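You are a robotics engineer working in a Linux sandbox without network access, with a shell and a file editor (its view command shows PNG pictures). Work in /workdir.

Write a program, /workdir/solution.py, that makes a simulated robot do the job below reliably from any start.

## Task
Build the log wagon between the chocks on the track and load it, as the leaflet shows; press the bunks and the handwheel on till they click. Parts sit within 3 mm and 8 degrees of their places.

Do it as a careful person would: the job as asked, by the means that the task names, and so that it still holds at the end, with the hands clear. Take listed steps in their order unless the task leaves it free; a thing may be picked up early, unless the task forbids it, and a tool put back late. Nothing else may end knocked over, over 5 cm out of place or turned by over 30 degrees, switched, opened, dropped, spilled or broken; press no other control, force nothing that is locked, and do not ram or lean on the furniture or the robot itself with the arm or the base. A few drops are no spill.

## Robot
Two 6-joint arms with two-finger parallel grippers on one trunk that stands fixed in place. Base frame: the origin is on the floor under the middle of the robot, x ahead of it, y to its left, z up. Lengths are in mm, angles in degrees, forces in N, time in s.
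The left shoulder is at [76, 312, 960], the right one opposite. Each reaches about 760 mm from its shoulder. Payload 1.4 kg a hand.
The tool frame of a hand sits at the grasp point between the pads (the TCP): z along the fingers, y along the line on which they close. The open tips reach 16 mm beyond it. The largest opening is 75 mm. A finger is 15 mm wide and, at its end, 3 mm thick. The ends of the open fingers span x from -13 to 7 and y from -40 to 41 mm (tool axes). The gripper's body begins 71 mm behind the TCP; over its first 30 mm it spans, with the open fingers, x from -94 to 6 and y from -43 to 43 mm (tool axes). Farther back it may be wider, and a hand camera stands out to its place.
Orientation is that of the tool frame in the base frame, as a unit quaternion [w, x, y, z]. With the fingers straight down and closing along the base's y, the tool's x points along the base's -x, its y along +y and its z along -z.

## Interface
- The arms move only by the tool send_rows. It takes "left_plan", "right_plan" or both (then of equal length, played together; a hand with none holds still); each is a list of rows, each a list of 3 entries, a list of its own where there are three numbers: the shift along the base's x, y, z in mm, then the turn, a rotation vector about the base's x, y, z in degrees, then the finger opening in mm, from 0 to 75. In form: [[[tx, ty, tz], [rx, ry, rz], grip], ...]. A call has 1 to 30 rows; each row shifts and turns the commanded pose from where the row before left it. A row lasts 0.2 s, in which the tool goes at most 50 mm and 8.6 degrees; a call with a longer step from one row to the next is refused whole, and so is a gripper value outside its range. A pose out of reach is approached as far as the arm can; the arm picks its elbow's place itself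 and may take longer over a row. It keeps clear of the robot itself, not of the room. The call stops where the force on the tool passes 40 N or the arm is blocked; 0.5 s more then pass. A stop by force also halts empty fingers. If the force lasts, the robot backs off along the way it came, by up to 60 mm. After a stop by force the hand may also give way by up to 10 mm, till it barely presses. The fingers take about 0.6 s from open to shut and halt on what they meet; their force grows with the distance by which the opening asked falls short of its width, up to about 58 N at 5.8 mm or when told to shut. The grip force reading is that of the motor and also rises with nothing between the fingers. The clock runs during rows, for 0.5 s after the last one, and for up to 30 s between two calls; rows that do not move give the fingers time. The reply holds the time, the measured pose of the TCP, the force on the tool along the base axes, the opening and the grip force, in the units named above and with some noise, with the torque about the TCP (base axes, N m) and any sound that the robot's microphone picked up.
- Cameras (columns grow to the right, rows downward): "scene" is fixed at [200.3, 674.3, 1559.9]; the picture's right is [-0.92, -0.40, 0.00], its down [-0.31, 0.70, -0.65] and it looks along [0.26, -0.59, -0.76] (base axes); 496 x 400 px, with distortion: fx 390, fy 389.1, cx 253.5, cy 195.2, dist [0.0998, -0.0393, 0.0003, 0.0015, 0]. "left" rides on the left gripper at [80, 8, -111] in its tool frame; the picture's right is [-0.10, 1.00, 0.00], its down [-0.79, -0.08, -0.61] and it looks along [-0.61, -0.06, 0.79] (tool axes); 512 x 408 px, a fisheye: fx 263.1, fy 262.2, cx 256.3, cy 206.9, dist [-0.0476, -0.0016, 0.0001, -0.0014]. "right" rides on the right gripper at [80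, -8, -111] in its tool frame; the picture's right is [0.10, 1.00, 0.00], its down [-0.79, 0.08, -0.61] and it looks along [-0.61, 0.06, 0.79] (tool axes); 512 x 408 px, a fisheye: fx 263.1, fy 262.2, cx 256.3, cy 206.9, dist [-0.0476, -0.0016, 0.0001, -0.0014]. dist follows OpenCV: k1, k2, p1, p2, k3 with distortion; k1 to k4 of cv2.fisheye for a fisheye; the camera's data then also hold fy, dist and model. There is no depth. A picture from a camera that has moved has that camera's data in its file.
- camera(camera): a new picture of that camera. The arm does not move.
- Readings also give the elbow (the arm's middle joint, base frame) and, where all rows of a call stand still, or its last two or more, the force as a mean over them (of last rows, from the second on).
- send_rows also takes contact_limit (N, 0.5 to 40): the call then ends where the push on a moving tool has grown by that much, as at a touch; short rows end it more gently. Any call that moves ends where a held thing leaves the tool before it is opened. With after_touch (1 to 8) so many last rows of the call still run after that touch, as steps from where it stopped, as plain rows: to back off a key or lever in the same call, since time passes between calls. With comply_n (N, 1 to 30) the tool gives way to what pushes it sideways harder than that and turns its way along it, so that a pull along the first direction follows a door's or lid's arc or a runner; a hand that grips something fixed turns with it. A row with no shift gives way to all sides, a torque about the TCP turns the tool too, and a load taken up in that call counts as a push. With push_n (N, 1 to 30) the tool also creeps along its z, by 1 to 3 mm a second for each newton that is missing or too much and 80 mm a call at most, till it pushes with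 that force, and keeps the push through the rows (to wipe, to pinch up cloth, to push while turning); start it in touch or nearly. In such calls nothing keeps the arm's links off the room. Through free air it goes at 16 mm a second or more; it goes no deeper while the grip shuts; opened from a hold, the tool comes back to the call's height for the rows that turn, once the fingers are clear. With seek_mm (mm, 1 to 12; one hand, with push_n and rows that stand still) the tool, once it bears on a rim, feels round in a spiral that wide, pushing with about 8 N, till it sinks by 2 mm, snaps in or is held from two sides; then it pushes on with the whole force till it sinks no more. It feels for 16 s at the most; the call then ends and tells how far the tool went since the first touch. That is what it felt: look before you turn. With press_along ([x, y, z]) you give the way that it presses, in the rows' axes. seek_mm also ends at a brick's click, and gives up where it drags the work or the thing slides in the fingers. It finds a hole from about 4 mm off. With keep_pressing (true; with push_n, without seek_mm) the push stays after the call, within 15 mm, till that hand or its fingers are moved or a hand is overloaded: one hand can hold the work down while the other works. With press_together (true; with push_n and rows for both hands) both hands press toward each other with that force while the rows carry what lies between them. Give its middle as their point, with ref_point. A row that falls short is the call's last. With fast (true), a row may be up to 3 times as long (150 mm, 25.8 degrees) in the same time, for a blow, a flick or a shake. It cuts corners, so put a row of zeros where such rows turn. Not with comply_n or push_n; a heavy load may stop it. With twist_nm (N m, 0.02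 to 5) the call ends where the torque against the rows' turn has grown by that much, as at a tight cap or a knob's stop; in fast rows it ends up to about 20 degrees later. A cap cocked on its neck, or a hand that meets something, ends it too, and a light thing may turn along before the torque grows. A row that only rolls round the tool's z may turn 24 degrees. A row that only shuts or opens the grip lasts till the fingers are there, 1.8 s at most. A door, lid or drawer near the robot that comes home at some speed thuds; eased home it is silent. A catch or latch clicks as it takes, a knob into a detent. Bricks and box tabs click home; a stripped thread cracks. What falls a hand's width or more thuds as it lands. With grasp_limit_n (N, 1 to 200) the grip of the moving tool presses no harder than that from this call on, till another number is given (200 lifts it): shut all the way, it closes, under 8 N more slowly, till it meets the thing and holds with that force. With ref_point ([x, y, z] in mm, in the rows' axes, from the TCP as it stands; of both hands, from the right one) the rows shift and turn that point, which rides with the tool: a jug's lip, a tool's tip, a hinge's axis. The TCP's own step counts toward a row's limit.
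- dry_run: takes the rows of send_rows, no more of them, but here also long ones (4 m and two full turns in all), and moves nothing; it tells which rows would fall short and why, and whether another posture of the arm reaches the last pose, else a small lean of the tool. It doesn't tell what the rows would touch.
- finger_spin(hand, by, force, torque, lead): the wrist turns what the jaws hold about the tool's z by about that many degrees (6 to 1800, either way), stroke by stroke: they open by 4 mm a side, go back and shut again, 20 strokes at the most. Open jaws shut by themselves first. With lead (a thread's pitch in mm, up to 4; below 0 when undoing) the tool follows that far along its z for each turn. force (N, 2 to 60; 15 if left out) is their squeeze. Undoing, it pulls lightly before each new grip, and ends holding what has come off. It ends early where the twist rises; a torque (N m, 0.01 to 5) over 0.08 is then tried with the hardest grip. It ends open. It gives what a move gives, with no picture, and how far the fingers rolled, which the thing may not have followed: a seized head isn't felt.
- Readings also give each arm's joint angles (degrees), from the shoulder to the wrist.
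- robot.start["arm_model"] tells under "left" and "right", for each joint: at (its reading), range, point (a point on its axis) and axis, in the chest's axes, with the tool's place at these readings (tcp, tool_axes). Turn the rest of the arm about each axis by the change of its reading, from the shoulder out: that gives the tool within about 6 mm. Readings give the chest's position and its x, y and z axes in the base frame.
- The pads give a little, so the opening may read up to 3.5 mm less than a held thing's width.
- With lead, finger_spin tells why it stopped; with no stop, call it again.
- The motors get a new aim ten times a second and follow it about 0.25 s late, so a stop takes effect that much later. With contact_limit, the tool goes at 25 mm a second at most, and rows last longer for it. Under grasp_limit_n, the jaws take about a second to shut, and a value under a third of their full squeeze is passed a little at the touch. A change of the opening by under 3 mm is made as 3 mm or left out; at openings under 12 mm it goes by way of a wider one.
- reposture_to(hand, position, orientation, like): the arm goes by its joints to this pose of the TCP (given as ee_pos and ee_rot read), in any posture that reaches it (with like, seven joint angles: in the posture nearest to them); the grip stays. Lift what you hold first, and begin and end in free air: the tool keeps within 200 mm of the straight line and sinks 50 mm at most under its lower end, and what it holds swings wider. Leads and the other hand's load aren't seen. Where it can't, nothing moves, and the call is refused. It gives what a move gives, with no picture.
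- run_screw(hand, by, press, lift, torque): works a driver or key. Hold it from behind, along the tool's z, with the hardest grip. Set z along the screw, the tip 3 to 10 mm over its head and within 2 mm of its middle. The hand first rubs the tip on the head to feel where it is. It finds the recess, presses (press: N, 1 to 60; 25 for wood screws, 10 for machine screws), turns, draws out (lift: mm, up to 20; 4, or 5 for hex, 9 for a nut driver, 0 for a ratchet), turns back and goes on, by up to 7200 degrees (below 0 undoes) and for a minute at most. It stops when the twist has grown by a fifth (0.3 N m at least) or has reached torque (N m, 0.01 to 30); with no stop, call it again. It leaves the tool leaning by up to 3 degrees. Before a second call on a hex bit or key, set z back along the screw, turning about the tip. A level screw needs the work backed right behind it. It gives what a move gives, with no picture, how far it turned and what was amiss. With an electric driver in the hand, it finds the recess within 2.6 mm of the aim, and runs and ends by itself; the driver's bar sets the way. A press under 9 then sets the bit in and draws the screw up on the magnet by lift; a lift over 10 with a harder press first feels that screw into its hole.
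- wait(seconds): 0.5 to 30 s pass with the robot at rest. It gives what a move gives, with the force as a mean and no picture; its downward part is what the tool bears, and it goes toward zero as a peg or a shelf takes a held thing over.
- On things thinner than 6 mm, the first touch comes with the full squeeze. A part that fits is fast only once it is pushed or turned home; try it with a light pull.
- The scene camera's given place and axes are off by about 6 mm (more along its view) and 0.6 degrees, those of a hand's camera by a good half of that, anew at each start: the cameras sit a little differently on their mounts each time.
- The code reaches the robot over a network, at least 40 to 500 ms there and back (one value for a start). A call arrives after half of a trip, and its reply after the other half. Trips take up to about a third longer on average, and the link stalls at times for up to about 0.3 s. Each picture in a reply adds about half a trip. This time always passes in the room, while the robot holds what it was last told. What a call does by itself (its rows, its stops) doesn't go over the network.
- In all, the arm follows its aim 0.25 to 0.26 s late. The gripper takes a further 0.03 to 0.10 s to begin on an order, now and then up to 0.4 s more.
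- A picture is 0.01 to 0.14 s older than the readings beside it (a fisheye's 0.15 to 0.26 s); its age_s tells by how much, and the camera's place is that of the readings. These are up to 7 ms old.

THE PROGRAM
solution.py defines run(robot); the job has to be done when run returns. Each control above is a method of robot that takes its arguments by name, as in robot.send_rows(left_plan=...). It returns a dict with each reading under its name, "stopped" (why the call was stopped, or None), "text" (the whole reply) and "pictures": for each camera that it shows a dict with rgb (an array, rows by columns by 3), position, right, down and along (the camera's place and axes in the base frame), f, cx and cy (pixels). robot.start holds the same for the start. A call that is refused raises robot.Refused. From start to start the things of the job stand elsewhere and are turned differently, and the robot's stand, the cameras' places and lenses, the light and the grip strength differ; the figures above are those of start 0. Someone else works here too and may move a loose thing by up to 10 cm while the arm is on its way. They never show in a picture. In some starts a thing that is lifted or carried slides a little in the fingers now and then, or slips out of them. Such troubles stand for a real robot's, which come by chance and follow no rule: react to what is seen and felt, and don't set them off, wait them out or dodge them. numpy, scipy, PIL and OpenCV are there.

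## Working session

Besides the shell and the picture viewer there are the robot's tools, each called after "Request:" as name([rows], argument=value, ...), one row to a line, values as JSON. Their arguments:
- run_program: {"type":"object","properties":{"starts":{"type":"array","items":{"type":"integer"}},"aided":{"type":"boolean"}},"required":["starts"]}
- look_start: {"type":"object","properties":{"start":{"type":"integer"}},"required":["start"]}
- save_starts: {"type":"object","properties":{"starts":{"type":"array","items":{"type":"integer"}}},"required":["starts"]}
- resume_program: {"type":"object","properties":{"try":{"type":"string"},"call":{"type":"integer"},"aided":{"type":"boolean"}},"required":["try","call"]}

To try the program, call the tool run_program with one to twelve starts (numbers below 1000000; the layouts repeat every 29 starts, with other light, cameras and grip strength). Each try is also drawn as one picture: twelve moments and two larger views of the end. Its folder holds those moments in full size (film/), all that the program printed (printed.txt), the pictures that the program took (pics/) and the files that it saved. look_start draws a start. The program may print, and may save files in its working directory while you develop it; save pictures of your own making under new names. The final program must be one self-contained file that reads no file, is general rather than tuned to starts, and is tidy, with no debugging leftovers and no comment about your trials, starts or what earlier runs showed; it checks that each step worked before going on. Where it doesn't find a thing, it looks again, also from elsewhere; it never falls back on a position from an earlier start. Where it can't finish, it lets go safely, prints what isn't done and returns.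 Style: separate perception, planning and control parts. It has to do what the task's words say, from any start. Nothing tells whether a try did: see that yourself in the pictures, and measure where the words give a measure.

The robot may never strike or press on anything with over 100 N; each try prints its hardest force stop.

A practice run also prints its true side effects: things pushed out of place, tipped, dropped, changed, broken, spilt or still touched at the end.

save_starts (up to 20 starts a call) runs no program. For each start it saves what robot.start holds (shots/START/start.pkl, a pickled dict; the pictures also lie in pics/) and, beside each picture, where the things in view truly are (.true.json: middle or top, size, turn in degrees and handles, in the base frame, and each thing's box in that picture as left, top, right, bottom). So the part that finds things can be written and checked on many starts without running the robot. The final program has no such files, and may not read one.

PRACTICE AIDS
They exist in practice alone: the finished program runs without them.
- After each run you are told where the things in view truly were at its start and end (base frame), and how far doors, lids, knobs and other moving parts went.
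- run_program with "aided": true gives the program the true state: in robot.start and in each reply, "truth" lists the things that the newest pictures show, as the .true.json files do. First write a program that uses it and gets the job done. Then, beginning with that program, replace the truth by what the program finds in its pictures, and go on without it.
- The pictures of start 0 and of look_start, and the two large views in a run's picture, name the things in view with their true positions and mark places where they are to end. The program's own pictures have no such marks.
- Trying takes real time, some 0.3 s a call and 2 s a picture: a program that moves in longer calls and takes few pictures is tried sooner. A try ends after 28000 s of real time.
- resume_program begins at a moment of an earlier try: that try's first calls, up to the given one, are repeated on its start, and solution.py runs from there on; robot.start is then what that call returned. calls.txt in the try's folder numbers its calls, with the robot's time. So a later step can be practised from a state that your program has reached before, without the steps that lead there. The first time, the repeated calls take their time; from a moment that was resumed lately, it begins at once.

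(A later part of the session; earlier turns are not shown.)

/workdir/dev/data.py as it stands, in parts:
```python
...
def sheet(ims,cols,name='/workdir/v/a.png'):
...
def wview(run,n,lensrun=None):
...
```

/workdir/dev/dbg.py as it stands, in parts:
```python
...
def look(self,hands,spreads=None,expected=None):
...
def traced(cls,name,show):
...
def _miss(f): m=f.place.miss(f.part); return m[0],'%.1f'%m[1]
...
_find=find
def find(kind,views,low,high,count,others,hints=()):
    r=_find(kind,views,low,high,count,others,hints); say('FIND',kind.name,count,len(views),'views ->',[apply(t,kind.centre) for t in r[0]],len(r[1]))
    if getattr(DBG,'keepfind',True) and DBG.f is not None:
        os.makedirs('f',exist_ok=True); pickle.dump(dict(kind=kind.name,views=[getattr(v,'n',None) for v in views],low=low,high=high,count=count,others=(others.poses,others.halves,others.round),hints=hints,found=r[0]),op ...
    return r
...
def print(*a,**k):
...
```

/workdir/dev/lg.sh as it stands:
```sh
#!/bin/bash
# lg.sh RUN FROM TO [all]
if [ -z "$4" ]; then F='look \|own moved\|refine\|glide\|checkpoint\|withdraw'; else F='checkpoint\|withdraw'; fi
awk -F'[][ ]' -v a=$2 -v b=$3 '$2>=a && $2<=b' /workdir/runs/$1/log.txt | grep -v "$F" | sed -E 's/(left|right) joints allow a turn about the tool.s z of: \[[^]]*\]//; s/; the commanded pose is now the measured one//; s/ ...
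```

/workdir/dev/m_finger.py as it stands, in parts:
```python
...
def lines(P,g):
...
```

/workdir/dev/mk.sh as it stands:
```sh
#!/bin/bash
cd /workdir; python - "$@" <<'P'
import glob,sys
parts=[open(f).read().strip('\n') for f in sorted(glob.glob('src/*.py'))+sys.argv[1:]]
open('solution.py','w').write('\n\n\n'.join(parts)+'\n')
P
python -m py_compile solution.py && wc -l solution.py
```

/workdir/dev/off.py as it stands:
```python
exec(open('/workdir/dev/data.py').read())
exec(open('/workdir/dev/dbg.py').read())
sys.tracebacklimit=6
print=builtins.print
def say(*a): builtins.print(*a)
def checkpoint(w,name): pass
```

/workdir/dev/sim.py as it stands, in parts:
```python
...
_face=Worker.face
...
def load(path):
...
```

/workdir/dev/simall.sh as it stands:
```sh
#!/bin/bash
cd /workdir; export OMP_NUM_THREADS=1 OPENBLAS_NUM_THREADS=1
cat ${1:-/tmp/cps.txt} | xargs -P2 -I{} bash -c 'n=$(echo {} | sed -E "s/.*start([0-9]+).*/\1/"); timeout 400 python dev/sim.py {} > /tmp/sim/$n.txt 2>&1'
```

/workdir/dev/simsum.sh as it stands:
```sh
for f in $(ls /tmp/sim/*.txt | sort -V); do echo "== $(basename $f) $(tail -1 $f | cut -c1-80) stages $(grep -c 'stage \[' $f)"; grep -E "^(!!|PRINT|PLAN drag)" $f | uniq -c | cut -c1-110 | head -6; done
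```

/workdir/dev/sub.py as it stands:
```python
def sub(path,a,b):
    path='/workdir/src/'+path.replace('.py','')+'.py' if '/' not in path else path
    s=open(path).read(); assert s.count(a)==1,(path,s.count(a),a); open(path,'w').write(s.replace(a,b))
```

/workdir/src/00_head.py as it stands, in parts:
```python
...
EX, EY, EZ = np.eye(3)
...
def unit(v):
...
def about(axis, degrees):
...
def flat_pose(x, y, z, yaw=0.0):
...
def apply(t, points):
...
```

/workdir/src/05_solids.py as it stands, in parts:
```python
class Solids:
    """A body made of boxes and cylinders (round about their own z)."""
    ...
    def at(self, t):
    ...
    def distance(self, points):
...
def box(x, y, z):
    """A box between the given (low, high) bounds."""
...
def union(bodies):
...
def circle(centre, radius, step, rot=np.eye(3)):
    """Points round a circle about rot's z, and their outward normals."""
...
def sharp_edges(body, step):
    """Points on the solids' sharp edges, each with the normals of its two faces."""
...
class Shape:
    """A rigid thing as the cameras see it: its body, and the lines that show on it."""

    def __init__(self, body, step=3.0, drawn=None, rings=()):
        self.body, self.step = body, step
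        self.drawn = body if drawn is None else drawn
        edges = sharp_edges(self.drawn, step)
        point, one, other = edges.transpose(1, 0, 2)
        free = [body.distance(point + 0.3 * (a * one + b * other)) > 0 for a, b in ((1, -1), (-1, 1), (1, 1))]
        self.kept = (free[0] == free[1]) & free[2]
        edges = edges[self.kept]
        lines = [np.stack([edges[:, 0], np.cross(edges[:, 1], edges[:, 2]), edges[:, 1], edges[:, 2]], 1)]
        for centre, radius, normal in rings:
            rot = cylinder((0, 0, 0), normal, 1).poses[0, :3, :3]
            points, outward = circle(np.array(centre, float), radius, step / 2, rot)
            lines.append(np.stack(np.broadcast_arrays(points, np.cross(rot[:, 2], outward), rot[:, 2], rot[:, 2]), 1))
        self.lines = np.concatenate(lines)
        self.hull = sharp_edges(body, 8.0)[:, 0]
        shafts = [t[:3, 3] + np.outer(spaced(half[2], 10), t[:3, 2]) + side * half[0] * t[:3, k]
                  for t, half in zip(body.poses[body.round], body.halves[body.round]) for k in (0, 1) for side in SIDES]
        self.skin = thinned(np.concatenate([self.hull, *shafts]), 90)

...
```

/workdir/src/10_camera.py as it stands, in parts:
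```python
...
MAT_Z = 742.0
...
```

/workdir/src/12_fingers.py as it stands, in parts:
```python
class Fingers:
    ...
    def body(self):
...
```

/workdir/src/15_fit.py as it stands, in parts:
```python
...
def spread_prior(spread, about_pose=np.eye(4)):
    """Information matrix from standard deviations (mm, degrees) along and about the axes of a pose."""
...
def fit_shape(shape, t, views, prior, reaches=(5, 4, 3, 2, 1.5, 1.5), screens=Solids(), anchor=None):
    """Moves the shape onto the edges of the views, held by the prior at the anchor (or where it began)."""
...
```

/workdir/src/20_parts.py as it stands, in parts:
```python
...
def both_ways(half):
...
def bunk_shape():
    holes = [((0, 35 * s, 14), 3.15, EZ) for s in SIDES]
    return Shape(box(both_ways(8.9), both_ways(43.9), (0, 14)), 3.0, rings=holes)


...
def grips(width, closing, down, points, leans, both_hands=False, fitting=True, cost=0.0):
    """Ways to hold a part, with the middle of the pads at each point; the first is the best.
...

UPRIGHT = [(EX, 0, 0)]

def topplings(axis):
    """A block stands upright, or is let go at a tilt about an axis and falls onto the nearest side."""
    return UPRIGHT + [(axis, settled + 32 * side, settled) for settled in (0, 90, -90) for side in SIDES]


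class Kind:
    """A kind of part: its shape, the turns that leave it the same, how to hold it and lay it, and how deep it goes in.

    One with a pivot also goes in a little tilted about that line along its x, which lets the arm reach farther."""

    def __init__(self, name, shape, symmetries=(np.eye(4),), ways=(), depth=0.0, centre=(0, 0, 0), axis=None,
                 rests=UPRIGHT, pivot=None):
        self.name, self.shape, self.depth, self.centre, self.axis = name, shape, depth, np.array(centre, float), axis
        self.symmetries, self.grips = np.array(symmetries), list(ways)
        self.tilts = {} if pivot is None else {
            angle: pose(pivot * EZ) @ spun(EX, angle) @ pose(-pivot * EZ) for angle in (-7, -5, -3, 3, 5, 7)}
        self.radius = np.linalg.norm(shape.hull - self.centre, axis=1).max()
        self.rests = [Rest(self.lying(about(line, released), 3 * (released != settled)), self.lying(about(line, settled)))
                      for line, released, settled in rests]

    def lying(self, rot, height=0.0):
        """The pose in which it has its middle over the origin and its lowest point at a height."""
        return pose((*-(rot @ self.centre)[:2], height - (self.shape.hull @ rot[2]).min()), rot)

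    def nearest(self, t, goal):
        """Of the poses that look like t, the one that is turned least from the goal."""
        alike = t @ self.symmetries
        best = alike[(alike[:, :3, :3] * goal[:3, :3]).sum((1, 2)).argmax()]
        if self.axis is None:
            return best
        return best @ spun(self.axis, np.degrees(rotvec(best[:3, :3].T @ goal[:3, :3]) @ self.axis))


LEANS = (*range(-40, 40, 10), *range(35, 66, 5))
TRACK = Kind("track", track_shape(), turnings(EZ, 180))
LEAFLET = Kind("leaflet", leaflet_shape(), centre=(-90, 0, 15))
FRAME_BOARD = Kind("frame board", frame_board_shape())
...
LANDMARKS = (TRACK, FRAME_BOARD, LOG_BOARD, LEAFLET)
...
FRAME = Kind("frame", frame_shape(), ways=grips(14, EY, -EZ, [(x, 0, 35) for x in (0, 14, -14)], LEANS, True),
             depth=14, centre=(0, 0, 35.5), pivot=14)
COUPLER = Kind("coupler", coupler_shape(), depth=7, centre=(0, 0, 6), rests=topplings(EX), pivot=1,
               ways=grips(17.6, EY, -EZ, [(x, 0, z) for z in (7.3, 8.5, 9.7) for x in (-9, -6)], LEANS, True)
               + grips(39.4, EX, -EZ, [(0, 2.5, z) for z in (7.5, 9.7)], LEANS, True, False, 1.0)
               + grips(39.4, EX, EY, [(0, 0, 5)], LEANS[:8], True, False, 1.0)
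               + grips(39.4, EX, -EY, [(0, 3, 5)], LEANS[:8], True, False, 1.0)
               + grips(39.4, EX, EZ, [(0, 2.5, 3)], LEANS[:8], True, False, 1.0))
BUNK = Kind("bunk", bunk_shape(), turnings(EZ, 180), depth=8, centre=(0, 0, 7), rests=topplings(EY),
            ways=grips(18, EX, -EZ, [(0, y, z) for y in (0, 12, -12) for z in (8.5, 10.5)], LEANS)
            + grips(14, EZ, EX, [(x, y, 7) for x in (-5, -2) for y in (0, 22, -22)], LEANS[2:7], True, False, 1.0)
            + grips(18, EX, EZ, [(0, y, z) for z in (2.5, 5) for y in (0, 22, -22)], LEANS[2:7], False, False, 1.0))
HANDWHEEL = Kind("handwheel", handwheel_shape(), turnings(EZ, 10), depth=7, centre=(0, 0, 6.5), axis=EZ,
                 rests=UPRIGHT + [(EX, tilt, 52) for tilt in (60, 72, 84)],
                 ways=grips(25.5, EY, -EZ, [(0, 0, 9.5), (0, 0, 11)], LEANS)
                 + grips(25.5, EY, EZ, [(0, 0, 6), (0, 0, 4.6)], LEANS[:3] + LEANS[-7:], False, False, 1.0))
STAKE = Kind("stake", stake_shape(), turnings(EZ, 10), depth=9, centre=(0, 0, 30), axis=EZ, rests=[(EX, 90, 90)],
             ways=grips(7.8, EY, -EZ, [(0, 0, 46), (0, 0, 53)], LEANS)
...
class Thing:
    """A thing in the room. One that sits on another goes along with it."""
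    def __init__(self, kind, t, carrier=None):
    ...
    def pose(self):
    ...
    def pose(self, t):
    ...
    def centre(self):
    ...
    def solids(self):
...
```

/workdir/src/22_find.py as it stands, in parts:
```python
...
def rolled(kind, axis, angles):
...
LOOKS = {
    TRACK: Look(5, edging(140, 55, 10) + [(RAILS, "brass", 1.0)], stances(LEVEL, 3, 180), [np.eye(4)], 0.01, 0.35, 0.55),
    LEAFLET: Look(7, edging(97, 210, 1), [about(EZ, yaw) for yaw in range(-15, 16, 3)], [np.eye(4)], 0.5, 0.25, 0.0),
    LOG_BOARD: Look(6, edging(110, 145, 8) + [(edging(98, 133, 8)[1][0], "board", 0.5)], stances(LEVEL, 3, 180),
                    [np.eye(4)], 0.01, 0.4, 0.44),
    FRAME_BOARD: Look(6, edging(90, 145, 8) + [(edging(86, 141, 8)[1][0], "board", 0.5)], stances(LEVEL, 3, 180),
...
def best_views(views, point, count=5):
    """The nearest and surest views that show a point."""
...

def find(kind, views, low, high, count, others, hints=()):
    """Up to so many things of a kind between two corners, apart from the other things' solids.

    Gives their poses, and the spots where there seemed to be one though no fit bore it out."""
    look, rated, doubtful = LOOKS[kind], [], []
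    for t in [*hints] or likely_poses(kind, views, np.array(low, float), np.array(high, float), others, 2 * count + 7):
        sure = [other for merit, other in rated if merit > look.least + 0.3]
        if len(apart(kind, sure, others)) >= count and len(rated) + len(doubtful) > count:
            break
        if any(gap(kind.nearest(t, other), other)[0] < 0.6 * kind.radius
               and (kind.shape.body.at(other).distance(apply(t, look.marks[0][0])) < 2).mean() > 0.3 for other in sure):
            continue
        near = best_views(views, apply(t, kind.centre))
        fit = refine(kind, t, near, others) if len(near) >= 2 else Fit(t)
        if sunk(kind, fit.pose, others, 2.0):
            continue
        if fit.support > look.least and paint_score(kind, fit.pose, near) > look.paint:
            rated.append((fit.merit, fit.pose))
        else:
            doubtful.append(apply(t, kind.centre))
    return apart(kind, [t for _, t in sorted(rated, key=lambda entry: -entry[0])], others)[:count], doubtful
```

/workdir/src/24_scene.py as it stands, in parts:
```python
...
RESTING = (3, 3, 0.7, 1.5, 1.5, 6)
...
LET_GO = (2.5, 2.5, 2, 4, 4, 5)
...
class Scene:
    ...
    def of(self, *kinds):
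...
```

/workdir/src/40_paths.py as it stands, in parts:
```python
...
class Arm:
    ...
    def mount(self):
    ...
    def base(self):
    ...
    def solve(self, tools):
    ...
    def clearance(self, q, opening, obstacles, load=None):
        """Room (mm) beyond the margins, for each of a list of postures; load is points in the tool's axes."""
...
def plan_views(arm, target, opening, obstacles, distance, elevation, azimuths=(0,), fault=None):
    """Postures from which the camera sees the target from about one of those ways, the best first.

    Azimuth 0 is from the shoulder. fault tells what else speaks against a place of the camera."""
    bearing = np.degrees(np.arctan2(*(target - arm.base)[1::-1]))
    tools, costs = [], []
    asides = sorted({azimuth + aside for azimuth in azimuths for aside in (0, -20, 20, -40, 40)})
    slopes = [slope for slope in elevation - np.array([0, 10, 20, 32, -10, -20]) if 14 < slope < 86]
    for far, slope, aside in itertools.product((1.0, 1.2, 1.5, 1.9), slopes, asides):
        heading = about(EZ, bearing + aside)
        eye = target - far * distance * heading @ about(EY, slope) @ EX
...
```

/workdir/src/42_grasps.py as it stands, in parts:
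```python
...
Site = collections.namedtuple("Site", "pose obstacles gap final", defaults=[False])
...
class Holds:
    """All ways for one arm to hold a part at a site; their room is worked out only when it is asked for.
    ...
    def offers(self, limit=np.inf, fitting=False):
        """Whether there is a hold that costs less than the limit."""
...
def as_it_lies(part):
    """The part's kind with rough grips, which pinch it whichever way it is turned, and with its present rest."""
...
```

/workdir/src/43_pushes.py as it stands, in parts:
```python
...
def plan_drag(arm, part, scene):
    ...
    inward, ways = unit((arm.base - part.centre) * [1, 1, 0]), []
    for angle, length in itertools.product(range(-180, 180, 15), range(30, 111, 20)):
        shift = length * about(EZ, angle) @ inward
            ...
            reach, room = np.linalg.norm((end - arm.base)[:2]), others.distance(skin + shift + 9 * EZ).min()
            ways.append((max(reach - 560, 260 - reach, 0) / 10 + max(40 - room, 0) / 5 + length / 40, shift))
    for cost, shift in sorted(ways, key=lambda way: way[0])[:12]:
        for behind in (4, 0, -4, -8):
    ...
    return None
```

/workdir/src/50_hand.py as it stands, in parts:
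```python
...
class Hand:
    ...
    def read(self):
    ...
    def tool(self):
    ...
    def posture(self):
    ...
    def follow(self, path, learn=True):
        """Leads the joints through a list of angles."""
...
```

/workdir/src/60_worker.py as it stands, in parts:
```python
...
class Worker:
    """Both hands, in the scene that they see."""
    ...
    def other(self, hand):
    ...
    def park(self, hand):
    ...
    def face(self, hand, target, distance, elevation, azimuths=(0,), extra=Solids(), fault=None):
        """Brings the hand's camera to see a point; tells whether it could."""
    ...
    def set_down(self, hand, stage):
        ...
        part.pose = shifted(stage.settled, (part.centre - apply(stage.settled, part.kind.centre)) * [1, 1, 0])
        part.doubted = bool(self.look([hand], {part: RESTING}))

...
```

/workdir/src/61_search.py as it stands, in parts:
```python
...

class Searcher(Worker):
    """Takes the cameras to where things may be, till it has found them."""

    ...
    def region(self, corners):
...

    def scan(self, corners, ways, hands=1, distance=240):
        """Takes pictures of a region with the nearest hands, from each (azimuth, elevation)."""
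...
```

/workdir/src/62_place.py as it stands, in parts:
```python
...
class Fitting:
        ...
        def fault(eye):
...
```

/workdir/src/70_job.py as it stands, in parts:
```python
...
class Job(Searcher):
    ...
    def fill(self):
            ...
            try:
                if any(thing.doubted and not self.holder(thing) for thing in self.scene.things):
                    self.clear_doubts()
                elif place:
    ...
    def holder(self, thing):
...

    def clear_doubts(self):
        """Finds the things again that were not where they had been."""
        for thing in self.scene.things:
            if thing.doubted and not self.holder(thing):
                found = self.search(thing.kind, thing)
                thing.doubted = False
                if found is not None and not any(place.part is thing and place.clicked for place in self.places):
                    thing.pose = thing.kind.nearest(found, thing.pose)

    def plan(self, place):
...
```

```bash
cd /workdir; cat > /tmp/e5.py <<'E'
exec(open('/workdir/dev/sub.py').read())
sub('05_solids','def __init__(self, body, step=3.0, drawn=None, rings=()):','def __init__(self, body, step=3.0, drawn=None, rings=(), slot=None):')
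sub('05_solids','''        self.lines = np.concatenate(lines)
''','''        if slot is not None:
            mouth = sharp_edges(slot, step / 2)
            mouth = mouth[body.distance(mouth[:, 0] + 0.3 * mouth[:, 1:].sum(1)) > 0]
            mouth = mouth[mouth[:, 1:, 2].min(1) < -0.5]
            lines.append(np.stack(np.broadcast_arrays(mouth[:, 0], np.cross(mouth[:, 1], mouth[:, 2]), -EZ, -EZ), 1))
        self.lines = np.concatenate(lines)
''')
sub('05_solids','''            mouth = mouth[body.distance(mouth[:, 0] + 0.3 * mouth[:, 1:].sum(1)) > 0]
''','')
sub('05_solids','''    """A rigid thing as the cameras see it: its body, and the lines that show on it."""''','''    """A rigid thing as the cameras see it: its body, and the lines that show on it, with rings and a slot underneath."""''')
sub('20_parts','(0, 14)), 3.0, rings=holes)','(0, 14)), 3.0, rings=holes,\n                 slot=box(both_ways(4.1), both_ways(12.1), (0, 8)))')
sub('20_parts','''+ grips(25.5, EY, EZ, [(0, 0, 6), (0, 0, 4.6)], LEANS[:3] + LEANS[-7:], False, False, 1.0))''',
 '''+ grips(9.6, EY, EZ, [(0, 0, 1.5), (0, 0, 0)], LEANS[:3] + LEANS[-7:], False, False, 1.0))''')
sub('20_parts','rests=UPRIGHT + [(EX, tilt, 52) for tilt in (60, 72, 84)],','rests=UPRIGHT + [(EX, tilt, 52, height) for tilt, height in ((60, 3), (72, 3), (84, 3), (88, 14))],')
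sub('20_parts','UPRIGHT = [(EX, 0, 0)]','UPRIGHT = [(EX, 0, 0, 0)]')
sub('20_parts','(axis, settled + 32 * side, settled) for','(axis, settled + 32 * side, settled, 3) for')
sub('20_parts','rests=[(EX, 90, 90)]','rests=[(EX, 90, 90, 0)]')
sub('20_parts','''about(line, released), 3 * (released != settled)), self.lying(about(line, settled)))
                      for line, released, settled in rests]''','''about(line, released), height), self.lying(about(line, settled)))
                      for line, released, settled, height in rests]''')
sub('20_parts','''    One with a pivot also''','''    A rest is an axis, the angles about it at which the part is let go and settles, and the height that it falls.
    One with a pivot also''')
sub('60_worker','''        part.doubted = bool(self.look([hand], {part: RESTING}))''','''        part.doubted = bool(self.look([hand], {part: RESTING})) or not np.array_equal(*stage)''')
sub('22_find','def find(kind, views, low, high, count, others, hints=()):','def find(kind, views, low, high, count, others, hints=(), margin=0.0):')
sub('22_find','if fit.support > look.least and paint_score','if fit.support > look.least + margin and paint_score')
s=open('src/61_search.py').read()
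s=s[:s.index('    def scan(self')]+'''    def scan(self, corners, ways, hands=1, distance=240, height=755):
        """Takes pictures of a region with the nearest empty hands, from each (azimuth, elevation)."""
        counts = np.maximum(np.round(np.ptp(corners, axis=0) / 200), 1)
        spots = np.array(list(itertools.product(*(low + (high - low) * (np.arange(count) + 0.5) / count
                                                  for low, high, count in zip(*corners, counts)))))
        empty = [hand for hand in self.hands if not hand.held]
        away = np.array([np.linalg.norm(spots - hand.arm.base[:2], axis=1) for hand in empty])
        for hand, own in zip(empty, away):
            for spot in spots[(own == away.min(0)) | (own < 640) & (hands > 1)]:
                self.park(self.other(hand))
                for azimuth, elevation in ways:
                    if self.face(hand, (*spot, height), distance, elevation, (azimuth,)):
                        self.look([hand])

    def seek(self, kind, count, corners, hints=(), top=MAT_Z + 12, but=(), margin=0.0):
        """The poses of up to so many things of a kind; it looks again from elsewhere if need be."""
        found, top = [], MAT_Z if kind in LANDMARKS else top

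        def find_more(hints):
            others = self.scene.solids(*but) + union(kind.shape.body.at(t) for t in found)
            more, doubtful = find(kind, list(self.scene.views), (*corners[0], MAT_Z), (*corners[1], top),
                                  count - len(found), others, hints, margin)
            found.extend(more)
            return doubtful

        if hints:
            find_more(hints)
        for ways in (((-30, 75), (60, 45)), ((20, 50), (-70, 45)), ()):
            doubtful = find_more(()) if len(found) < count else []
            if len(found) == count or not ways:
                return found
            for spot in doubtful[:2]:
                self.scan(np.array([spot[:2]] * 2), ways, 1, 170 + min(kind.radius, 110), spot[2])
            if not doubtful or ways[0][0] > 0:
                self.scan(corners, ways[:1])

    def gather(self, kind, count, corners, hints=()):
        """Adds things of a kind to the scene; tells whether there were so many. One that has toppled needs a closer look."""
        found = [Thing(kind, t) for t in self.seek(kind, count, corners, hints)]
        for thing in found:
            thing.doubted = len(kind.rests) > 1 and thing.pose[2, 2] < 0.8
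        self.scene.things += found
        return len(found) == count

    def inspect(self, thing):
        """The pose of a thing that is still about where it was, from close pictures; or None."""
        scene, kind = self.scene, thing.kind
        scene.views.clear()
        self.scan(np.array([thing.centre[:2]] * 2), ((0, 68), (-60, 45), (60, 45)), 1 + bool(thing.carrier),
                  170 + min(kind.radius, 90), thing.centre[2])
        views = best_views(scene.views, thing.centre)
        if thing.carrier and views:
            fit = scene.follow(thing, views, LET_GO)[0]
            if fit.support > LOOKS[kind].least:
                return fit.pose
        others, low, high = scene.solids(thing), thing.centre - 40, thing.centre + 40
        for hints in ([thing.pose], ()):
            for t in find(kind, list(scene.views), (*low[:2], MAT_Z), high, 1, others, hints, SURE)[0]:
                return t
        return None

    def search(self, kind, lost=None):
        """The pose of a missing thing: round where it was last, or else anywhere on the table; or None."""
        scene, table = self.scene, self.region(self.TABLE)
        wagon = self.region(((-60, -150), (60, 150)))
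        regions = [lost.centre[:2] + np.array([[-reach], [reach]]) for reach in (125, 230) if lost]
        regions += [self.region(corners) for corners in (self.LEFT, self.RIGHT, ((-240, -140), (150, 160)))]
        scene.headroom = 60
        try:
            found = lost and self.inspect(lost)
            for k, corners in enumerate(np.clip(regions, *table) if found is None else ()):
                near = bool(lost) and k == 0
                scene.views.clear()
                self.scan(corners, ((0, 70), (-55, 50), (55, 50)) if near else ((-35, 62), (35, 62)), 1 + near, 240 + 40 * near)
                top = MAT_Z + (105 if ((corners[0] < wagon[1]) & (corners[1] > wagon[0])).all() else 30)
                for t in self.seek(kind, 1, corners, (), top, [lost] * bool(lost), SURE):
                    return t
            return found
        finally:
            scene.headroom = 0
'''
open('src/61_search.py','w').write(s)
sub('61_search','class Searcher(Worker):','SURE = 0.06\n\n\nclass Searcher(Worker):')
sub('70_job','''                if any(thing.doubted and not self.holder(thing) for thing in self.scene.things):
''','''                if self.doubts():
''')
sub('70_job','''    def clear_doubts(self):
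        """Finds the things again that were not where they had been."""
        for thing in self.scene.things:
            if thing.doubted and not self.holder(thing):
                found = self.search(thing.kind, thing)
                thing.doubted = False
                if found is not None and not any(place.part is thing and place.clicked for place in self.places):
                    thing.pose = thing.kind.nearest(found, thing.pose)
''','''    def doubts(self):
        """The things that were not where they had been; while a hand is full, only those of the wagon."""
        busy = any(hand.held for hand in self.hands)
        return [thing for thing in self.scene.things if thing.doubted and not self.holder(thing) and (thing.carrier or not busy)]

    def clear_doubts(self):
        for thing in self.doubts():
            fast = any(place.part is thing and place.clicked for place in self.places)
            found = None if fast else self.search(thing.kind, thing)
            thing.doubted = False
            if found is not None:
                thing.pose = thing.kind.nearest(found, thing.pose)
''')
E
python3 /tmp/e5.py; sed -i 's/def find(kind,views,low,high,count,others,hints=()):/def find(kind,views,low,high,count,others,hints=(),margin=0.):/; s/r=_find(kind,views,low,high,count,others,hints)/r=_find(kind,views,low,high,count,others,hints,margin)/' dev/dbg.py
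cat >> dev/dbg.py <<'E'
traced(Snapping,'run',lambda s,r,*a:('SNAPPED',s.place.name,*_miss(s)))
_restore2=restore
def restore(robot,path):
    w=_restore2(robot,path)
    for p in w.places: p.snaps=p.kind in (BUNK,HANDWHEEL)
    return w
E
cat > /tmp/f5.py <<'E'
exec(open('/workdir/dev/off.py').read())
print(len(BUNK.shape.lines))
for ns in ((435,438),(438,441),(625,)):
    V=[wview('runs/040_start26',n) for n in ns]; b=[t for t in V[-1].things if t.kind is BUNK and t.centre[2]<812][0]
    print([ '%.2f'%fit_shape(BUNK.shape,b.pose@r,V,spread_prior(RESTING)).support for r in rolled(BUNK,EY,(0,180))])
V=[wview('runs/040_start26',n) for n in sorted(int(os.path.basename(f)[:-4]) for f in glob.glob('runs/040_start26/w/*.pkl')) if 364<n<372]
b=[t for t in V[0].things if t.kind is BUNK and t.centre[0]>300][0]
print('upright one',[ '%.2f'%fit_shape(BUNK.shape,b.pose@r,V[:1],spread_prior(RESTING)).support for r in rolled(BUNK,EY,(0,180))])
E
python3 /tmp/f5.py 2>&1 | tail -8 | cut -c1-200
```

```text
230
['0.65', '0.81']
['0.64', '0.85']
['0.69', '0.87']
upright one ['0.76', '0.52']
```

```bash
cd /workdir; (for s in 0 1 2 3 4 5 6 9 10 13 24 26; do ls runs/040_start$s/cp_*.pkl | head -1; done; for s in 7 8 11 14 22 23 28; do echo runs/035_start$s/cp_survey.pkl; done) > /tmp/cps.txt; rm -f /tmp/sim/*; time dev/simall.sh; bash dev/simsum.sh 2>&1 | cut -c1-130 | tail -70
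```

```text
== 0.txt DONE 53s stages 5
      1 PLAN drag handwheel [-45.14  21.51   0.  ] to r=646
== 1.txt DONE 49s stages 1
      1 !! no view for left
== 2.txt DONE 30s stages 2
== 3.txt NOT DONE 20s stages 0
      1 PLAN drag coupler [-66.37 -22.25   0.  ] to r=676
      1 PLAN drag coupler [ 6.75 29.23  0.  ] to r=684
      1 PLAN drag coupler [  2.31 -29.91   0.  ] to r=685
      1 PLAN drag coupler [-1.   29.98  0.  ] to r=685
      1 PLAN drag coupler [  2.31 -29.91   0.  ] to r=686
      1 PLAN drag coupler [-1.   29.98  0.  ] to r=687
== 4.txt DONE 82s stages 1
      1 !! no view for left
== 5.txt DONE 47s stages 3
== 6.txt DONE 38s stages 3
== 7.txt DONE 49s stages 5
      1 PLAN drag coupler [-49.21   8.84   0.  ] to r=700
      1 PLAN drag coupler [ -4.75 -29.62   0.  ] to r=693
      1 PLAN drag coupler [ -5.99 -29.4    0.  ] to r=686
== 8.txt DONE 41s stages 2
      1 PLAN drag coupler [-108.76  -16.46    0.  ] to r=599
== 9.txt DONE 33s stages 1
      1 !! no view for left
== 10.txt DONE 44s stages 7
      1 PLAN drag handwheel [-66.09 -23.06   0.  ] to r=660
== 11.txt DONE 72s stages 4
      1 PLAN drag coupler [-60.91 -34.5    0.  ] to r=640
== 13.txt DONE 47s stages 4
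      1 PLAN drag handwheel [29.36 -6.14  0.  ] to r=613
== 14.txt DONE 47s stages 4
      1 PLAN drag coupler [-64.02 -28.3    0.  ] to r=646
== 22.txt DONE 43s stages 5
      1 PLAN drag handwheel [-89.4  -10.37   0.  ] to r=646
== 23.txt DONE 56s stages 3
      1 PLAN drag coupler [-55.74  42.35   0.  ] to r=663
== 24.txt DONE 65s stages 4
      1 PLAN drag coupler [-39.37  30.82   0.  ] to r=703
      1 PLAN drag coupler [-5.12 29.56  0.  ] to r=704
      1 PLAN drag coupler [  6.37 -29.32   0.  ] to r=705
      1 PLAN drag coupler [-12.59  27.23   0.  ] to r=698
      1 PLAN drag coupler [-6.34 29.32  0.  ] to r=698
      1 PLAN drag coupler [-77.33  78.23   0.  ] to r=650
== 26.txt DONE 40s stages 2
== 28.txt DONE 42s stages 2
real	7m44.458s
user	15m3.268s
sys	0m5.287s
```

```bash
cd /workdir; cat > /tmp/p1.py <<'E'
import sys; A=sys.argv[1:]; sys.argv=['x']
exec(open('/workdir/dev/sim.py').read())
def plot(w,name):
    S=0.62; im=np.full((int(720*S),int(760*S),3),255,np.uint8)
    def px(p): return (int((620-p[1])*S),int((920-p[0])*S))
    for t in w.scene.things:
        h=apply(t.pose,t.kind.shape.hull)
        if t.kind is LEAFLET: h=h[h[:,2]<790]
        cv2.polylines(im,[cv2.convexHull(np.array([px(p) for p in h]))],True,(0,0,255) if t.kind in (COUPLER,HANDWHEEL) else (90,90,90),1)
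    b=w.left.arm.base
    for r in (600,650,700,750): cv2.circle(im,px(b),int(r*S),(255,180,120),1)
    cv2.putText(im,name,(5,18),0,0.6,(0,0,0),2); return im
cps={c.split('start')[1].split('/')[0]:c for c in open('/tmp/cps.txt').read().split()}
ims=[]
for a in A:
    w=load(cps[a]); ims.append(plot(w,a))
    builtins.print(a,'track',w.scene.of(TRACK)[0].pose[:2,3],[(t.kind.name[:4],'r%.0f'%np.linalg.norm((t.centre-w.left.arm.base)[:2]),'z%.0f'%t.centre[2],'up%.1f'%t.pose[2,2]) for t in w.scene.of(COUPLER,HANDWHEEL)])
sheet(ims,3)
E
rm -f v/a.png; python3 /tmp/p1.py 3 24 7 23 0 11 2>&1 | tail -6 | cut -c1-200
```

```text
3 track [598.71  45.08] [('coup', 'r529', 'z756', 'up1.0'), ('coup', 'r743', 'z748', 'up1.0'), ('hand', 'r659', 'z749', 'up1.0')]
24 track [603.41 148.86] [('coup', 'r518', 'z755', 'up1.0'), ('coup', 'r738', 'z748', 'up1.0'), ('hand', 'r663', 'z749', 'up1.0')]
7 track [592.86 148.03] [('coup', 'r522', 'z756', 'up1.0'), ('coup', 'r748', 'z747', 'up1.0'), ('hand', 'r581', 'z756', 'up1.0')]
23 track [572.82   1.8 ] [('coup', 'r468', 'z756', 'up1.0'), ('coup', 'r723', 'z748', 'up1.0'), ('hand', 'r604', 'z757', 'up1.0')]
0 track [583.6  103.28] [('coup', 'r487', 'z756', 'up1.0'), ('coup', 'r640', 'z748', 'up1.0'), ('hand', 'r689', 'z749', 'up1.0')]
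11 track [582.81  51.16] [('coup', 'r381', 'z756', 'up1.0'), ('coup', 'r699', 'z748', 'up1.0'), ('hand', 'r637', 'z750', 'up1.0')]
```

View /workdir/v/a.png

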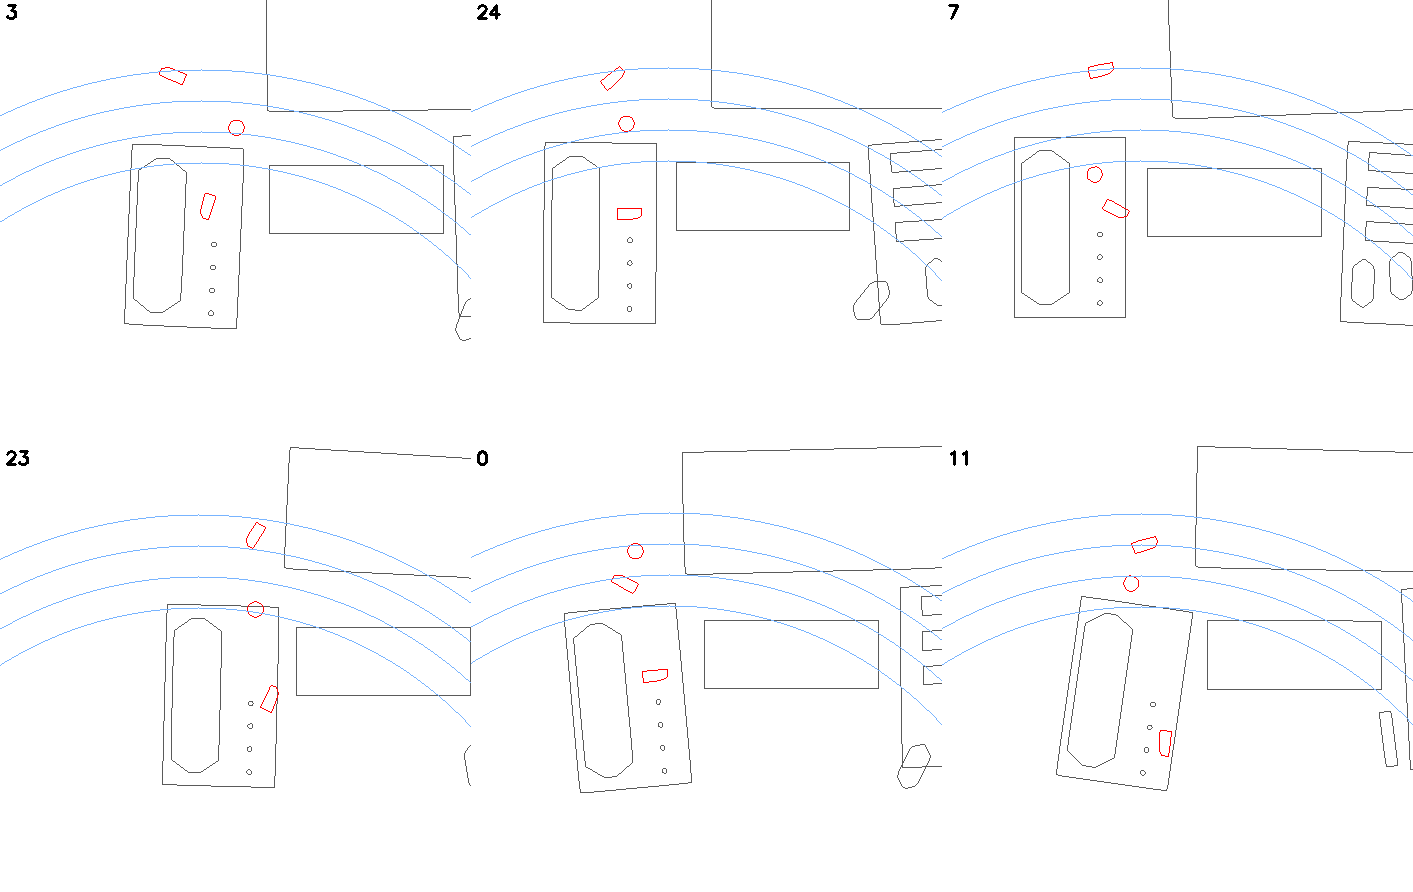

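```bash
cd /workdir; cat > /tmp/p2.py <<'E'
import sys; A=sys.argv[1:]; sys.argv=['x']
exec(open('/workdir/dev/sim.py').read())
cps={c.split('start')[1].split('/')[0]:c for c in open('/tmp/cps.txt').read().split()}
w=load(cps['3']); arm=w.left.arm; b=arm.base; print=builtins.print
w.scene.things=[t for t in w.scene.things if t.kind not in (FRAME,HANDWHEEL)]
part=max(w.scene.of(COUPLER),key=lambda t:t.centre[0])
allthings=list(w.scene.things)
for name,things in (('open',[t for t in allthings if t.kind is not FRAME_BOARD]),('board',allthings)):
  w.scene.things=things
  for rough in (0,1):
    out=[]
    for yaw in range(0,180,20):
        res='-'
        for r in range(720,640,-8):
            part.pose=flat_pose(b[0]+r,b[1]+30,MAT_Z,yaw); k=as_it_lies(part) if rough else COUPLER
            h=Holds(arm,k,Site(part.pose,w.scene.room+w.scene.solids(part),8),k.grips)
            if h.offers():
                best=min(filter(None,(h.best(j) for j in range(len(k.grips)) if h.least[j]<np.inf)),key=lambda x:x.cost)
                res='%d(l%.0f,e%.0f)'%(r,np.degrees(np.arccos(-best.tool[2,2])),arm.solve(best.tool)[2]); break
        out.append(res)
    print(name,'rough' if rough else 'fine',' '.join(out))
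print(arm.kinematics.points-arm.kinematics.points[0],arm.kinematics.tool[:3,3]-arm.kinematics.points[0],abs(arm.kinematics.links))
E
python3 /tmp/p2.py 2>&1 | tail -12 | cut -c1-220
```

```text
open fine 696(l50,e38) 664(l45,e45) 656(l50,e42) 656(l50,e45) 680(l50,e44) 664(l45,e45) 664(l50,e45) - 664(l50,e43)
open rough 680(l50,e45) 680(l50,e45) 680(l50,e45) 680(l50,e45) 680(l50,e45) 680(l50,e45) 680(l50,e45) 680(l50,e45) 680(l50,e45)
board fine 672(l45,e44) 664(l45,e45) 656(l50,e42) - 664(l45,e43) 664(l45,e45) 648(l45,e45) - 648(l45,e43)
board rough 664(l45,e44) 664(l45,e44) 664(l45,e44) 664(l45,e44) 664(l45,e44) 664(l45,e44) 664(l45,e44) 664(l45,e44) 664(l45,e44)
[[  0.    0.    0. ]
 [ 16.7  11.   40.9]
 [ 35.9  23.7 303.9]
 [245.4 162.2 327. ]
 [278.4 184.1 253. ]
 [245.4 162.5 217.7]] [201.1 162.9  86.8] [264.01 252.2 ]
```

```bash
cd /workdir; cat > /tmp/e6.py <<'E'
exec(open('/workdir/dev/sub.py').read())
sub('43_pushes','range(-180, 180, 15), range(30, 111, 20))','range(-180, 180, 12), range(14, 121, 8))')
sub('43_pushes','''            ways.append((max(reach - 560, 260 - reach, 0) / 10 + max(40 - room, 0) / 5 + length / 40, shift))
''','''            stretch = np.interp(reach, (150, 260, 560, 645, 750), (11, 0, 0, 7, 60))
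            ways.append((stretch + np.interp(room, (0, 8, 40), (12, 5, 0)) + length / 40, shift))
''')
E
python3 /tmp/e6.py; grep -E "start(3|24|7|23|11|0)/" /tmp/cps.txt > /tmp/cps2.txt; rm /tmp/sim/*; dev/simall.sh /tmp/cps2.txt; grep -A12 "drag" /tmp/sim/3.txt | cut -c1-170 | head -8; grep -B2 "no view" /tmp/sim/*.txt | cut -c1-150
```

```text
PLAN drag coupler [-97.54 -50.84   0.  ] to r=644
PLAN right coupler [701.83 290.65 748.22] left cost 9.4 take [ 0.7  -0.21 -0.68] 55 put [-0.35 -0.61 -0.71] 51 stage [398.5  -74.98 742.  ] 1.9s
PLAN right coupler [398.5  -74.95 748.  ] right cost 6.1 take [-0.3   0.17 -0.94] 34 put [ 0.13  0.34 -0.93] 26 stage None 3.3s
PLAN left bunk [ 445.02 -353.32  755.13] right cost 0.9 take [ 0.02  0.13 -0.99] 34 put [ 0.  0. -1.] 30 stage [398.5  -54.98 742.  ] 1.1s
PLAN left bunk [398.49 -54.96 749.  ] left cost 0.8 take [ 0.   -0.5  -0.87] 34 put [ 0.54 -0.   -0.84] 26 stage None 0.1s
PLAN right bunk [ 477.52 -268.51  756.95] right cost 1.4 take [ 0.64  0.03 -0.76] 34 put [ 0.68 -0.   -0.73] 26 stage None 0.1s
PLAN handwheel [713.92 238.58 748.59] left cost 2.3 take [ 0.73 -0.13 -0.67] 42 put [ 0.8 -0.  -0.6] 34 stage None 0.1s
PLAN far stake of the right bunk [414.73 279.64 781.59] left cost 0.8 take [ 0.44  0.37 -0.82] 24 put [ 0.61 -0.1  -0.79] 16 stage None 0.1s
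```

```bash
cd /workdir; bash dev/simsum.sh | cut -c1-100; grep -E "start(1|4|9)/" /tmp/cps.txt > /tmp/cps2.txt; rm /tmp/sim/*; dev/simall.sh /tmp/cps2.txt;  grep -h -B1 "no view" /tmp/sim/*.txt | cut -c1-150
```

```text
== 0.txt DONE 60s stages 5
      1 PLAN drag handwheel [-45.61   5.99   0.  ] to r=644
== 3.txt DONE 62s stages 3
      1 PLAN drag coupler [-97.54 -50.84   0.  ] to r=644
== 7.txt DONE 48s stages 5
      1 PLAN drag coupler [-88.78  30.88   0.  ] to r=664
== 11.txt DONE 70s stages 4
      1 PLAN drag coupler [-56.97 -40.67   0.  ] to r=644
== 23.txt DONE 57s stages 3
      1 PLAN drag coupler [-73.54  44.58   0.  ] to r=645
== 24.txt DONE 57s stages 5
      1 PLAN drag coupler [-82.22  25.23   0.  ] to r=660
PLAN near log [ 445.86 -224.91  765.21] right cost 5.3 take [ 0.03 -0.   -1.  ] 46 put [ 0.64 -0.   -0.77] 38 stage None 7.0s
!! no view for left
--
PLAN near log [ 436.16 -174.18  764.95] right cost 7.0 take [-0.03  0.   -1.  ] 46 put [ 0.64 -0.   -0.77] 38 stage None 58.6s
!! no view for left
--
PLAN near log [ 444.94 -255.31  765.19] right cost 5.4 take [-0.03 -0.   -1.  ] 46 put [ 0.64 -0.   -0.77] 38 stage None 6.6s
!! no view for left
```

```bash
cd /workdir; cat > /tmp/p3.py <<'E'
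import sys; A=sys.argv[1:]; sys.argv=['x']
exec(open('/workdir/dev/sim.py').read())
cps={c.split('start')[1].split('/')[0]:c for c in open('/tmp/cps.txt').read().split()}
w=load(cps[A[0]]); print=builtins.print
def say(*a): pass
def face(self,hand,target,distance,elevation,azimuths=(0,),extra=Solids(),fault=None):
    obstacles=self.obstacles(hand); oth=self.other(hand)
    ps=list(itertools.islice(plan_views(hand.arm,np.array(target,float),hand.opening,obstacles+extra,distance,elevation,azimuths,fault),8))
    r=_face(self,hand,target,distance,elevation,azimuths,extra,fault)
    if fault:
        eye=apply(hand.tool,hand.arm.mount[:3,3])
        print(oth.held.kind.name,hand.side,len(ps),r,'fault %.1f dist %.0f'%(fault(eye),np.linalg.norm(eye-target)),'dir',unit(eye-target))
        if not r: print('   here',hand.posture,hand.arm.clearance(hand.posture[None],hand.opening,obstacles),'other',oth.posture,ps[:2])
    return r
Worker.face=face
w.fill()
E
python3 /tmp/p3.py 9 2>&1 | tail -19 | cut -c1-290
```

```text
wheelset left 8 True fault 0.4 dist 285 dir [-0.07  0.9   0.42]
wheelset left 8 True fault 1.0 dist 285 dir [-0.22  0.88  0.42]
frame right 8 True fault 0.6 dist 285 dir [-0.85 -0.31  0.42]
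coupler right 8 True fault 4.5 dist 285 dir [-0.85 -0.46  0.26]
coupler left 8 True fault 1.8 dist 285 dir [-0.97  0.03  0.26]
bunk left 8 True fault 0.6 dist 361 dir [-0.07  0.9   0.42]
bunk left 8 True fault 1.0 dist 285 dir [-0.22  0.88  0.42]
handwheel right 8 True fault 2.1 dist 285 dir [ 0.04 -0.91  0.42]
stake right 8 True fault 2.4 dist 285 dir [-0.72 -0.56  0.42]
stake right 8 True fault 1.8 dist 285 dir [-0.06 -0.96  0.26]
stake right 8 True fault 2.6 dist 285 dir [-0.54 -0.73  0.42]
stake right 8 True fault 2.6 dist 285 dir [-0.68 -0.6   0.42]
log left 8 True fault 2.0 dist 285 dir [0.   0.91 0.42]
log left 0 False fault 3.7 dist 469 dir [-0.51  0.75  0.42]
   here [-28.   5. 104.  60.  90.   0.] [30.] other [ 53.13  45.56  66.35  41.41 120.98 -44.38] []
log left 8 True fault 0.9 dist 285 dir [-0.89  0.17  0.42]
```

```bash
cd /workdir; cat > /tmp/e7.py <<'E'
exec(open('/workdir/dev/sub.py').read())
sub('40_paths','itertools.product((1.0, 1.2, 1.5, 1.9), slopes, asides)','itertools.product((1.0, 1.17, 1.33, 1.5, 1.9, 2.4), slopes, asides)')
E
python3 /tmp/e7.py; python3 /tmp/p3.py 9 2>&1 | tail -8 | cut -c1-200; dev/mk.sh dev/dbg.py
```

```text
handwheel right 8 True fault 2.1 dist 285 dir [ 0.04 -0.91  0.42]
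stake right 8 True fault 2.4 dist 285 dir [-0.72 -0.56  0.42]
stake right 8 True fault 1.8 dist 285 dir [-0.06 -0.96  0.26]
stake right 8 True fault 2.1 dist 253 dir [-0.58 -0.77  0.26]
stake right 8 True fault 2.1 dist 253 dir [-0.72 -0.64  0.26]
log left 8 True fault 2.0 dist 285 dir [0.   0.91 0.42]
log left 8 True fault 0.7 dist 456 dir [-0.3   0.92  0.26]
log left 8 True fault 0.9 dist 285 dir [-0.89  0.17  0.42]
2982 solution.py
```

Request:
run_program(starts=[2,24])

```text
start 2: the program ran to its end; ended at 1401 s after 921 calls; force stops 0; side effects: none; picture: runs/045_start2/film.png
truly, at the start (base frame, mm): wheelset middle [270.0, 10.0, 764.0], turned 43.0 degrees; wheelset middle [299.0, -103.0, 768.0], turned -91.0 degrees; wagon frame middle [373.0, 457.0, 785.0], turned -2.0 degrees; knuckle coupler middle [402.0, 369.0, 756.0], turned -92.0 degrees; knuckle coupler middle [489.0, 348.0, 756.0], turned 30.0 degrees; stake middle [248.0, 374.0, 783.0], turned -92.0 degrees; stake middle [285.0, 372.0, 783.0], turned -92.0 degrees; stake middle [322.0, 371.0, 783.0], turned -92.0 degrees; stake middle [359.0, 370.0, 783.0], turned -92.0 degrees; log middle [495.0, -119.0, 765.0], turned -91.0 degrees; log middle [439.0, -119.0, 765.0], turned -91.0 degrees; log middle [383.0, -118.0, 765.0], turned -91.0 degrees; log bunk middle [299.0, -157.0, 757.0], turned -91.0 degrees; log bunk middle [278.0, -216.0, 757.0], turned -97.0 degrees; brake handwheel middle [687.0, 370.0, 748.0], turned 74.0 degrees; wheel and log board middle [381.0, -118.0, 748.0], turned -91.0 degrees
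truly, at the end (base frame, mm): wheelset middle [435.0, 202.0, 784.0], turned 90.0 degrees; wheelset middle [435.0, 98.0, 784.0], turned -90.0 degrees; wagon frame middle [434.0, 151.0, 810.0], turned -90.0 degrees; knuckle coupler middle [434.0, 25.0, 803.0], turned -90.0 degrees; knuckle coupler middle [435.0, 276.0, 803.0], turned 90.0 degrees; stake middle [470.0, 202.0, 850.0], turned -111.0 degrees; stake middle [471.0, 99.0, 850.0], turned 135.0 degrees; stake middle [399.0, 203.0, 850.0], turned -109.0 degrees; stake middle [398.0, 99.0, 850.0], turned -150.0 degrees; log middle [434.0, 152.0, 869.0], turned -89.0 degrees; log middle [450.0, 149.0, 845.0], turned -89.0 degrees; log middle [417.0, 151.0, 845.0], turned -90.0 degrees; log bunk middle [434.0, 99.0, 823.0], turned -90.0 degrees; log bunk middle [435.0, 203.0, 823.0], turned -91.0 degrees; brake handwheel middle [408.0, 53.0, 845.0], turned -19.0 degrees; wagon frame board middle [372.0, 418.0, 752.0], turned -92.0 degrees
The wagon is built and loaded.
calls 921 cpu 181

start 24: the program ran to its end; ended at 945 s after 525 calls; force stops 0; side effects: none; picture: runs/045_start24/film.png
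truly, at the start (base frame, mm): wheelset middle [417.0, -25.0, 764.0], turned -129.0 degrees; wheelset middle [447.0, -132.0, 768.0], turned -86.0 degrees; wagon frame middle [526.0, 453.0, 785.0], turned 0.0 degrees; knuckle coupler middle [557.0, 365.0, 756.0], turned -90.0 degrees; knuckle coupler middle [776.0, 391.0, 748.0], turned -51.0 degrees; stake middle [403.0, 366.0, 783.0], turned -90.0 degrees; stake middle [440.0, 365.0, 783.0], turned -90.0 degrees; stake middle [477.0, 365.0, 783.0], turned -90.0 degrees; stake middle [514.0, 365.0, 783.0], turned -90.0 degrees; log middle [644.0, -132.0, 765.0], turned -86.0 degrees; log middle [588.0, -136.0, 765.0], turned -86.0 degrees; log middle [532.0, -140.0, 765.0], turned -86.0 degrees; log bunk middle [451.0, -186.0, 757.0], turned -86.0 degrees; log bunk middle [454.0, -234.0, 757.0], turned -86.0 degrees; brake handwheel middle [702.0, 370.0, 748.0], turned -144.0 degrees; wheel and log board middle [530.0, -140.0, 748.0], turned -86.0 degrees
truly, at the end (base frame, mm): 
Not done: right coupler, left bunk, right bunk, handwheel, far stake o
calls 525 cpu 222
```

```bash
cd /workdir; grep -E "RESULT|SNAPPED|PRINT" runs/045_start2/log.txt | sed -E 's/ +/ /g; s/ [0-9]+s\]/]/; s/run //' | cut -c1-90; W=150 dev/lg.sh 045_start24 170 530 | grep -v "align\|lower\|let_go" | head -40
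```

```text
[100] RESULT left wheelset [-0.42 -0.28 0.1 ] 0.5
[152] RESULT right wheelset [-0.15 -0.08 0.44] 0.7
[205] RESULT frame [-0.28 -0.39 0.36] 0.6
[246] RESULT left coupler [ 0.22 -0.44 -1.46] 4.8
[317] RESULT right coupler [-0.94 -0.31 -0.05] 0.4
[387] RESULT left bunk [-0.12 -0.02 0.34] 0.9
[458] RESULT right bunk [ 0.1 -0.22 0.47] 0.5
[502] RESULT handwheel [0.44 0.26 1.23] 0.9
[534] SNAPPED handwheel [-0.06 -0.08 0.51] 1.3
[580] RESULT far stake of the right bunk [ 0.27 0.01 -0.6 ] 0.2
[629] RESULT far stake of the left bunk [0.59 0.32 0.09] 0.1
[673] RESULT near stake of the right bunk [-0.23 -0.31 -0.97] 0.1
[726] RESULT near stake of the left bunk [ 0.16 -0.35 -0.44] 0.4
[773] RESULT far log [-0.33 0.79 -0.09] 0.5
[821] RESULT near log [-1.09 -1.45 0.76] 0.9
[907] RESULT top log [-1.25 -1.23 -0.97] 0.6
[921] PRINT The wagon is built and loaded.
[921] PRINT calls 921 cpu 181
199 run RESULT frame [ 0.61 -0.52 0.64] 0.5
199 PLAN left coupler [575.05 364.4 755.57] left cost 11.6 take [-0.01 0.18 -0.98] 34 put [ 0.12 -0.17 -0.98] 26 stage None 1.7s
213 take opening 17.1
213 PRINT left coupler: the left coupler can't be put in with this grip
213 PRINT left coupler: the left coupler can't be put in with this grip
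228 set_down None
228 put_away None
234 FIND coupler 1 3 views -> [array([447.03, 141.34, 747.65])] 0
234 search [447.22 141.22 741.66]
234 PLAN left coupler [447.03 141.34 747.65] left cost 9.7 take [-0.05 -0.17 -0.98] 34 put [ 0.12 0.17 -0.98] 26 stage None 0.3s
248 take opening 17.1
248 PRINT left coupler: the left coupler can't be put in with this grip
248 PRINT left coupler: the left coupler can't be put in with this grip
260 set_down None
260 put_away None
266 FIND coupler 1 3 views -> [array([447.95, 141.22, 747.58])] 0
266 search [447.93 141.39 741.58]
266 PLAN left coupler [447.95 141.22 747.58] left cost 11.5 take [-0. 0.03 -1. ] 34 put [ 0.12 0. -0.99] 26 stage None 3.4s
280 take opening 17.4
308 run RESULT left coupler [-0.71 -0.03 -0.45] 6.3
308 PLAN right coupler NONE 0.3s
324 drag [-82.21 25.26 0. ]
330 FIND coupler 1 3 views -> [] 1
330 FIND coupler 1 3 views -> [] 8
336 FIND coupler 1 3 views -> [array([792.58, 390.27, 747.86])] 7
336 search [792.54 390.39 741.87]
336 PLAN right coupler NONE 0.3s
352 drag [-82.21 25.26 0. ]
358 FIND coupler 1 3 views -> [] 1
358 FIND coupler 1 3 views -> [] 8
364 FIND coupler 1 3 views -> [array([791.7 , 390.42, 748.24])] 7
364 search [791.59 390.66 742.25]
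364 PLAN right coupler NONE 0.3s
379 drag [-74.56 22.9 0. ]
385 FIND coupler 1 3 views -> [] 1
385 FIND coupler 1 3 views -> [] 9
391 FIND coupler 1 3 views -> [array([791.04, 390.47, 747.82])] 8
391 search [791.04 390.69 741.83]
391 PLAN right coupler NONE 0.3s
407 drag [-74.57 22.89 0. ]
```

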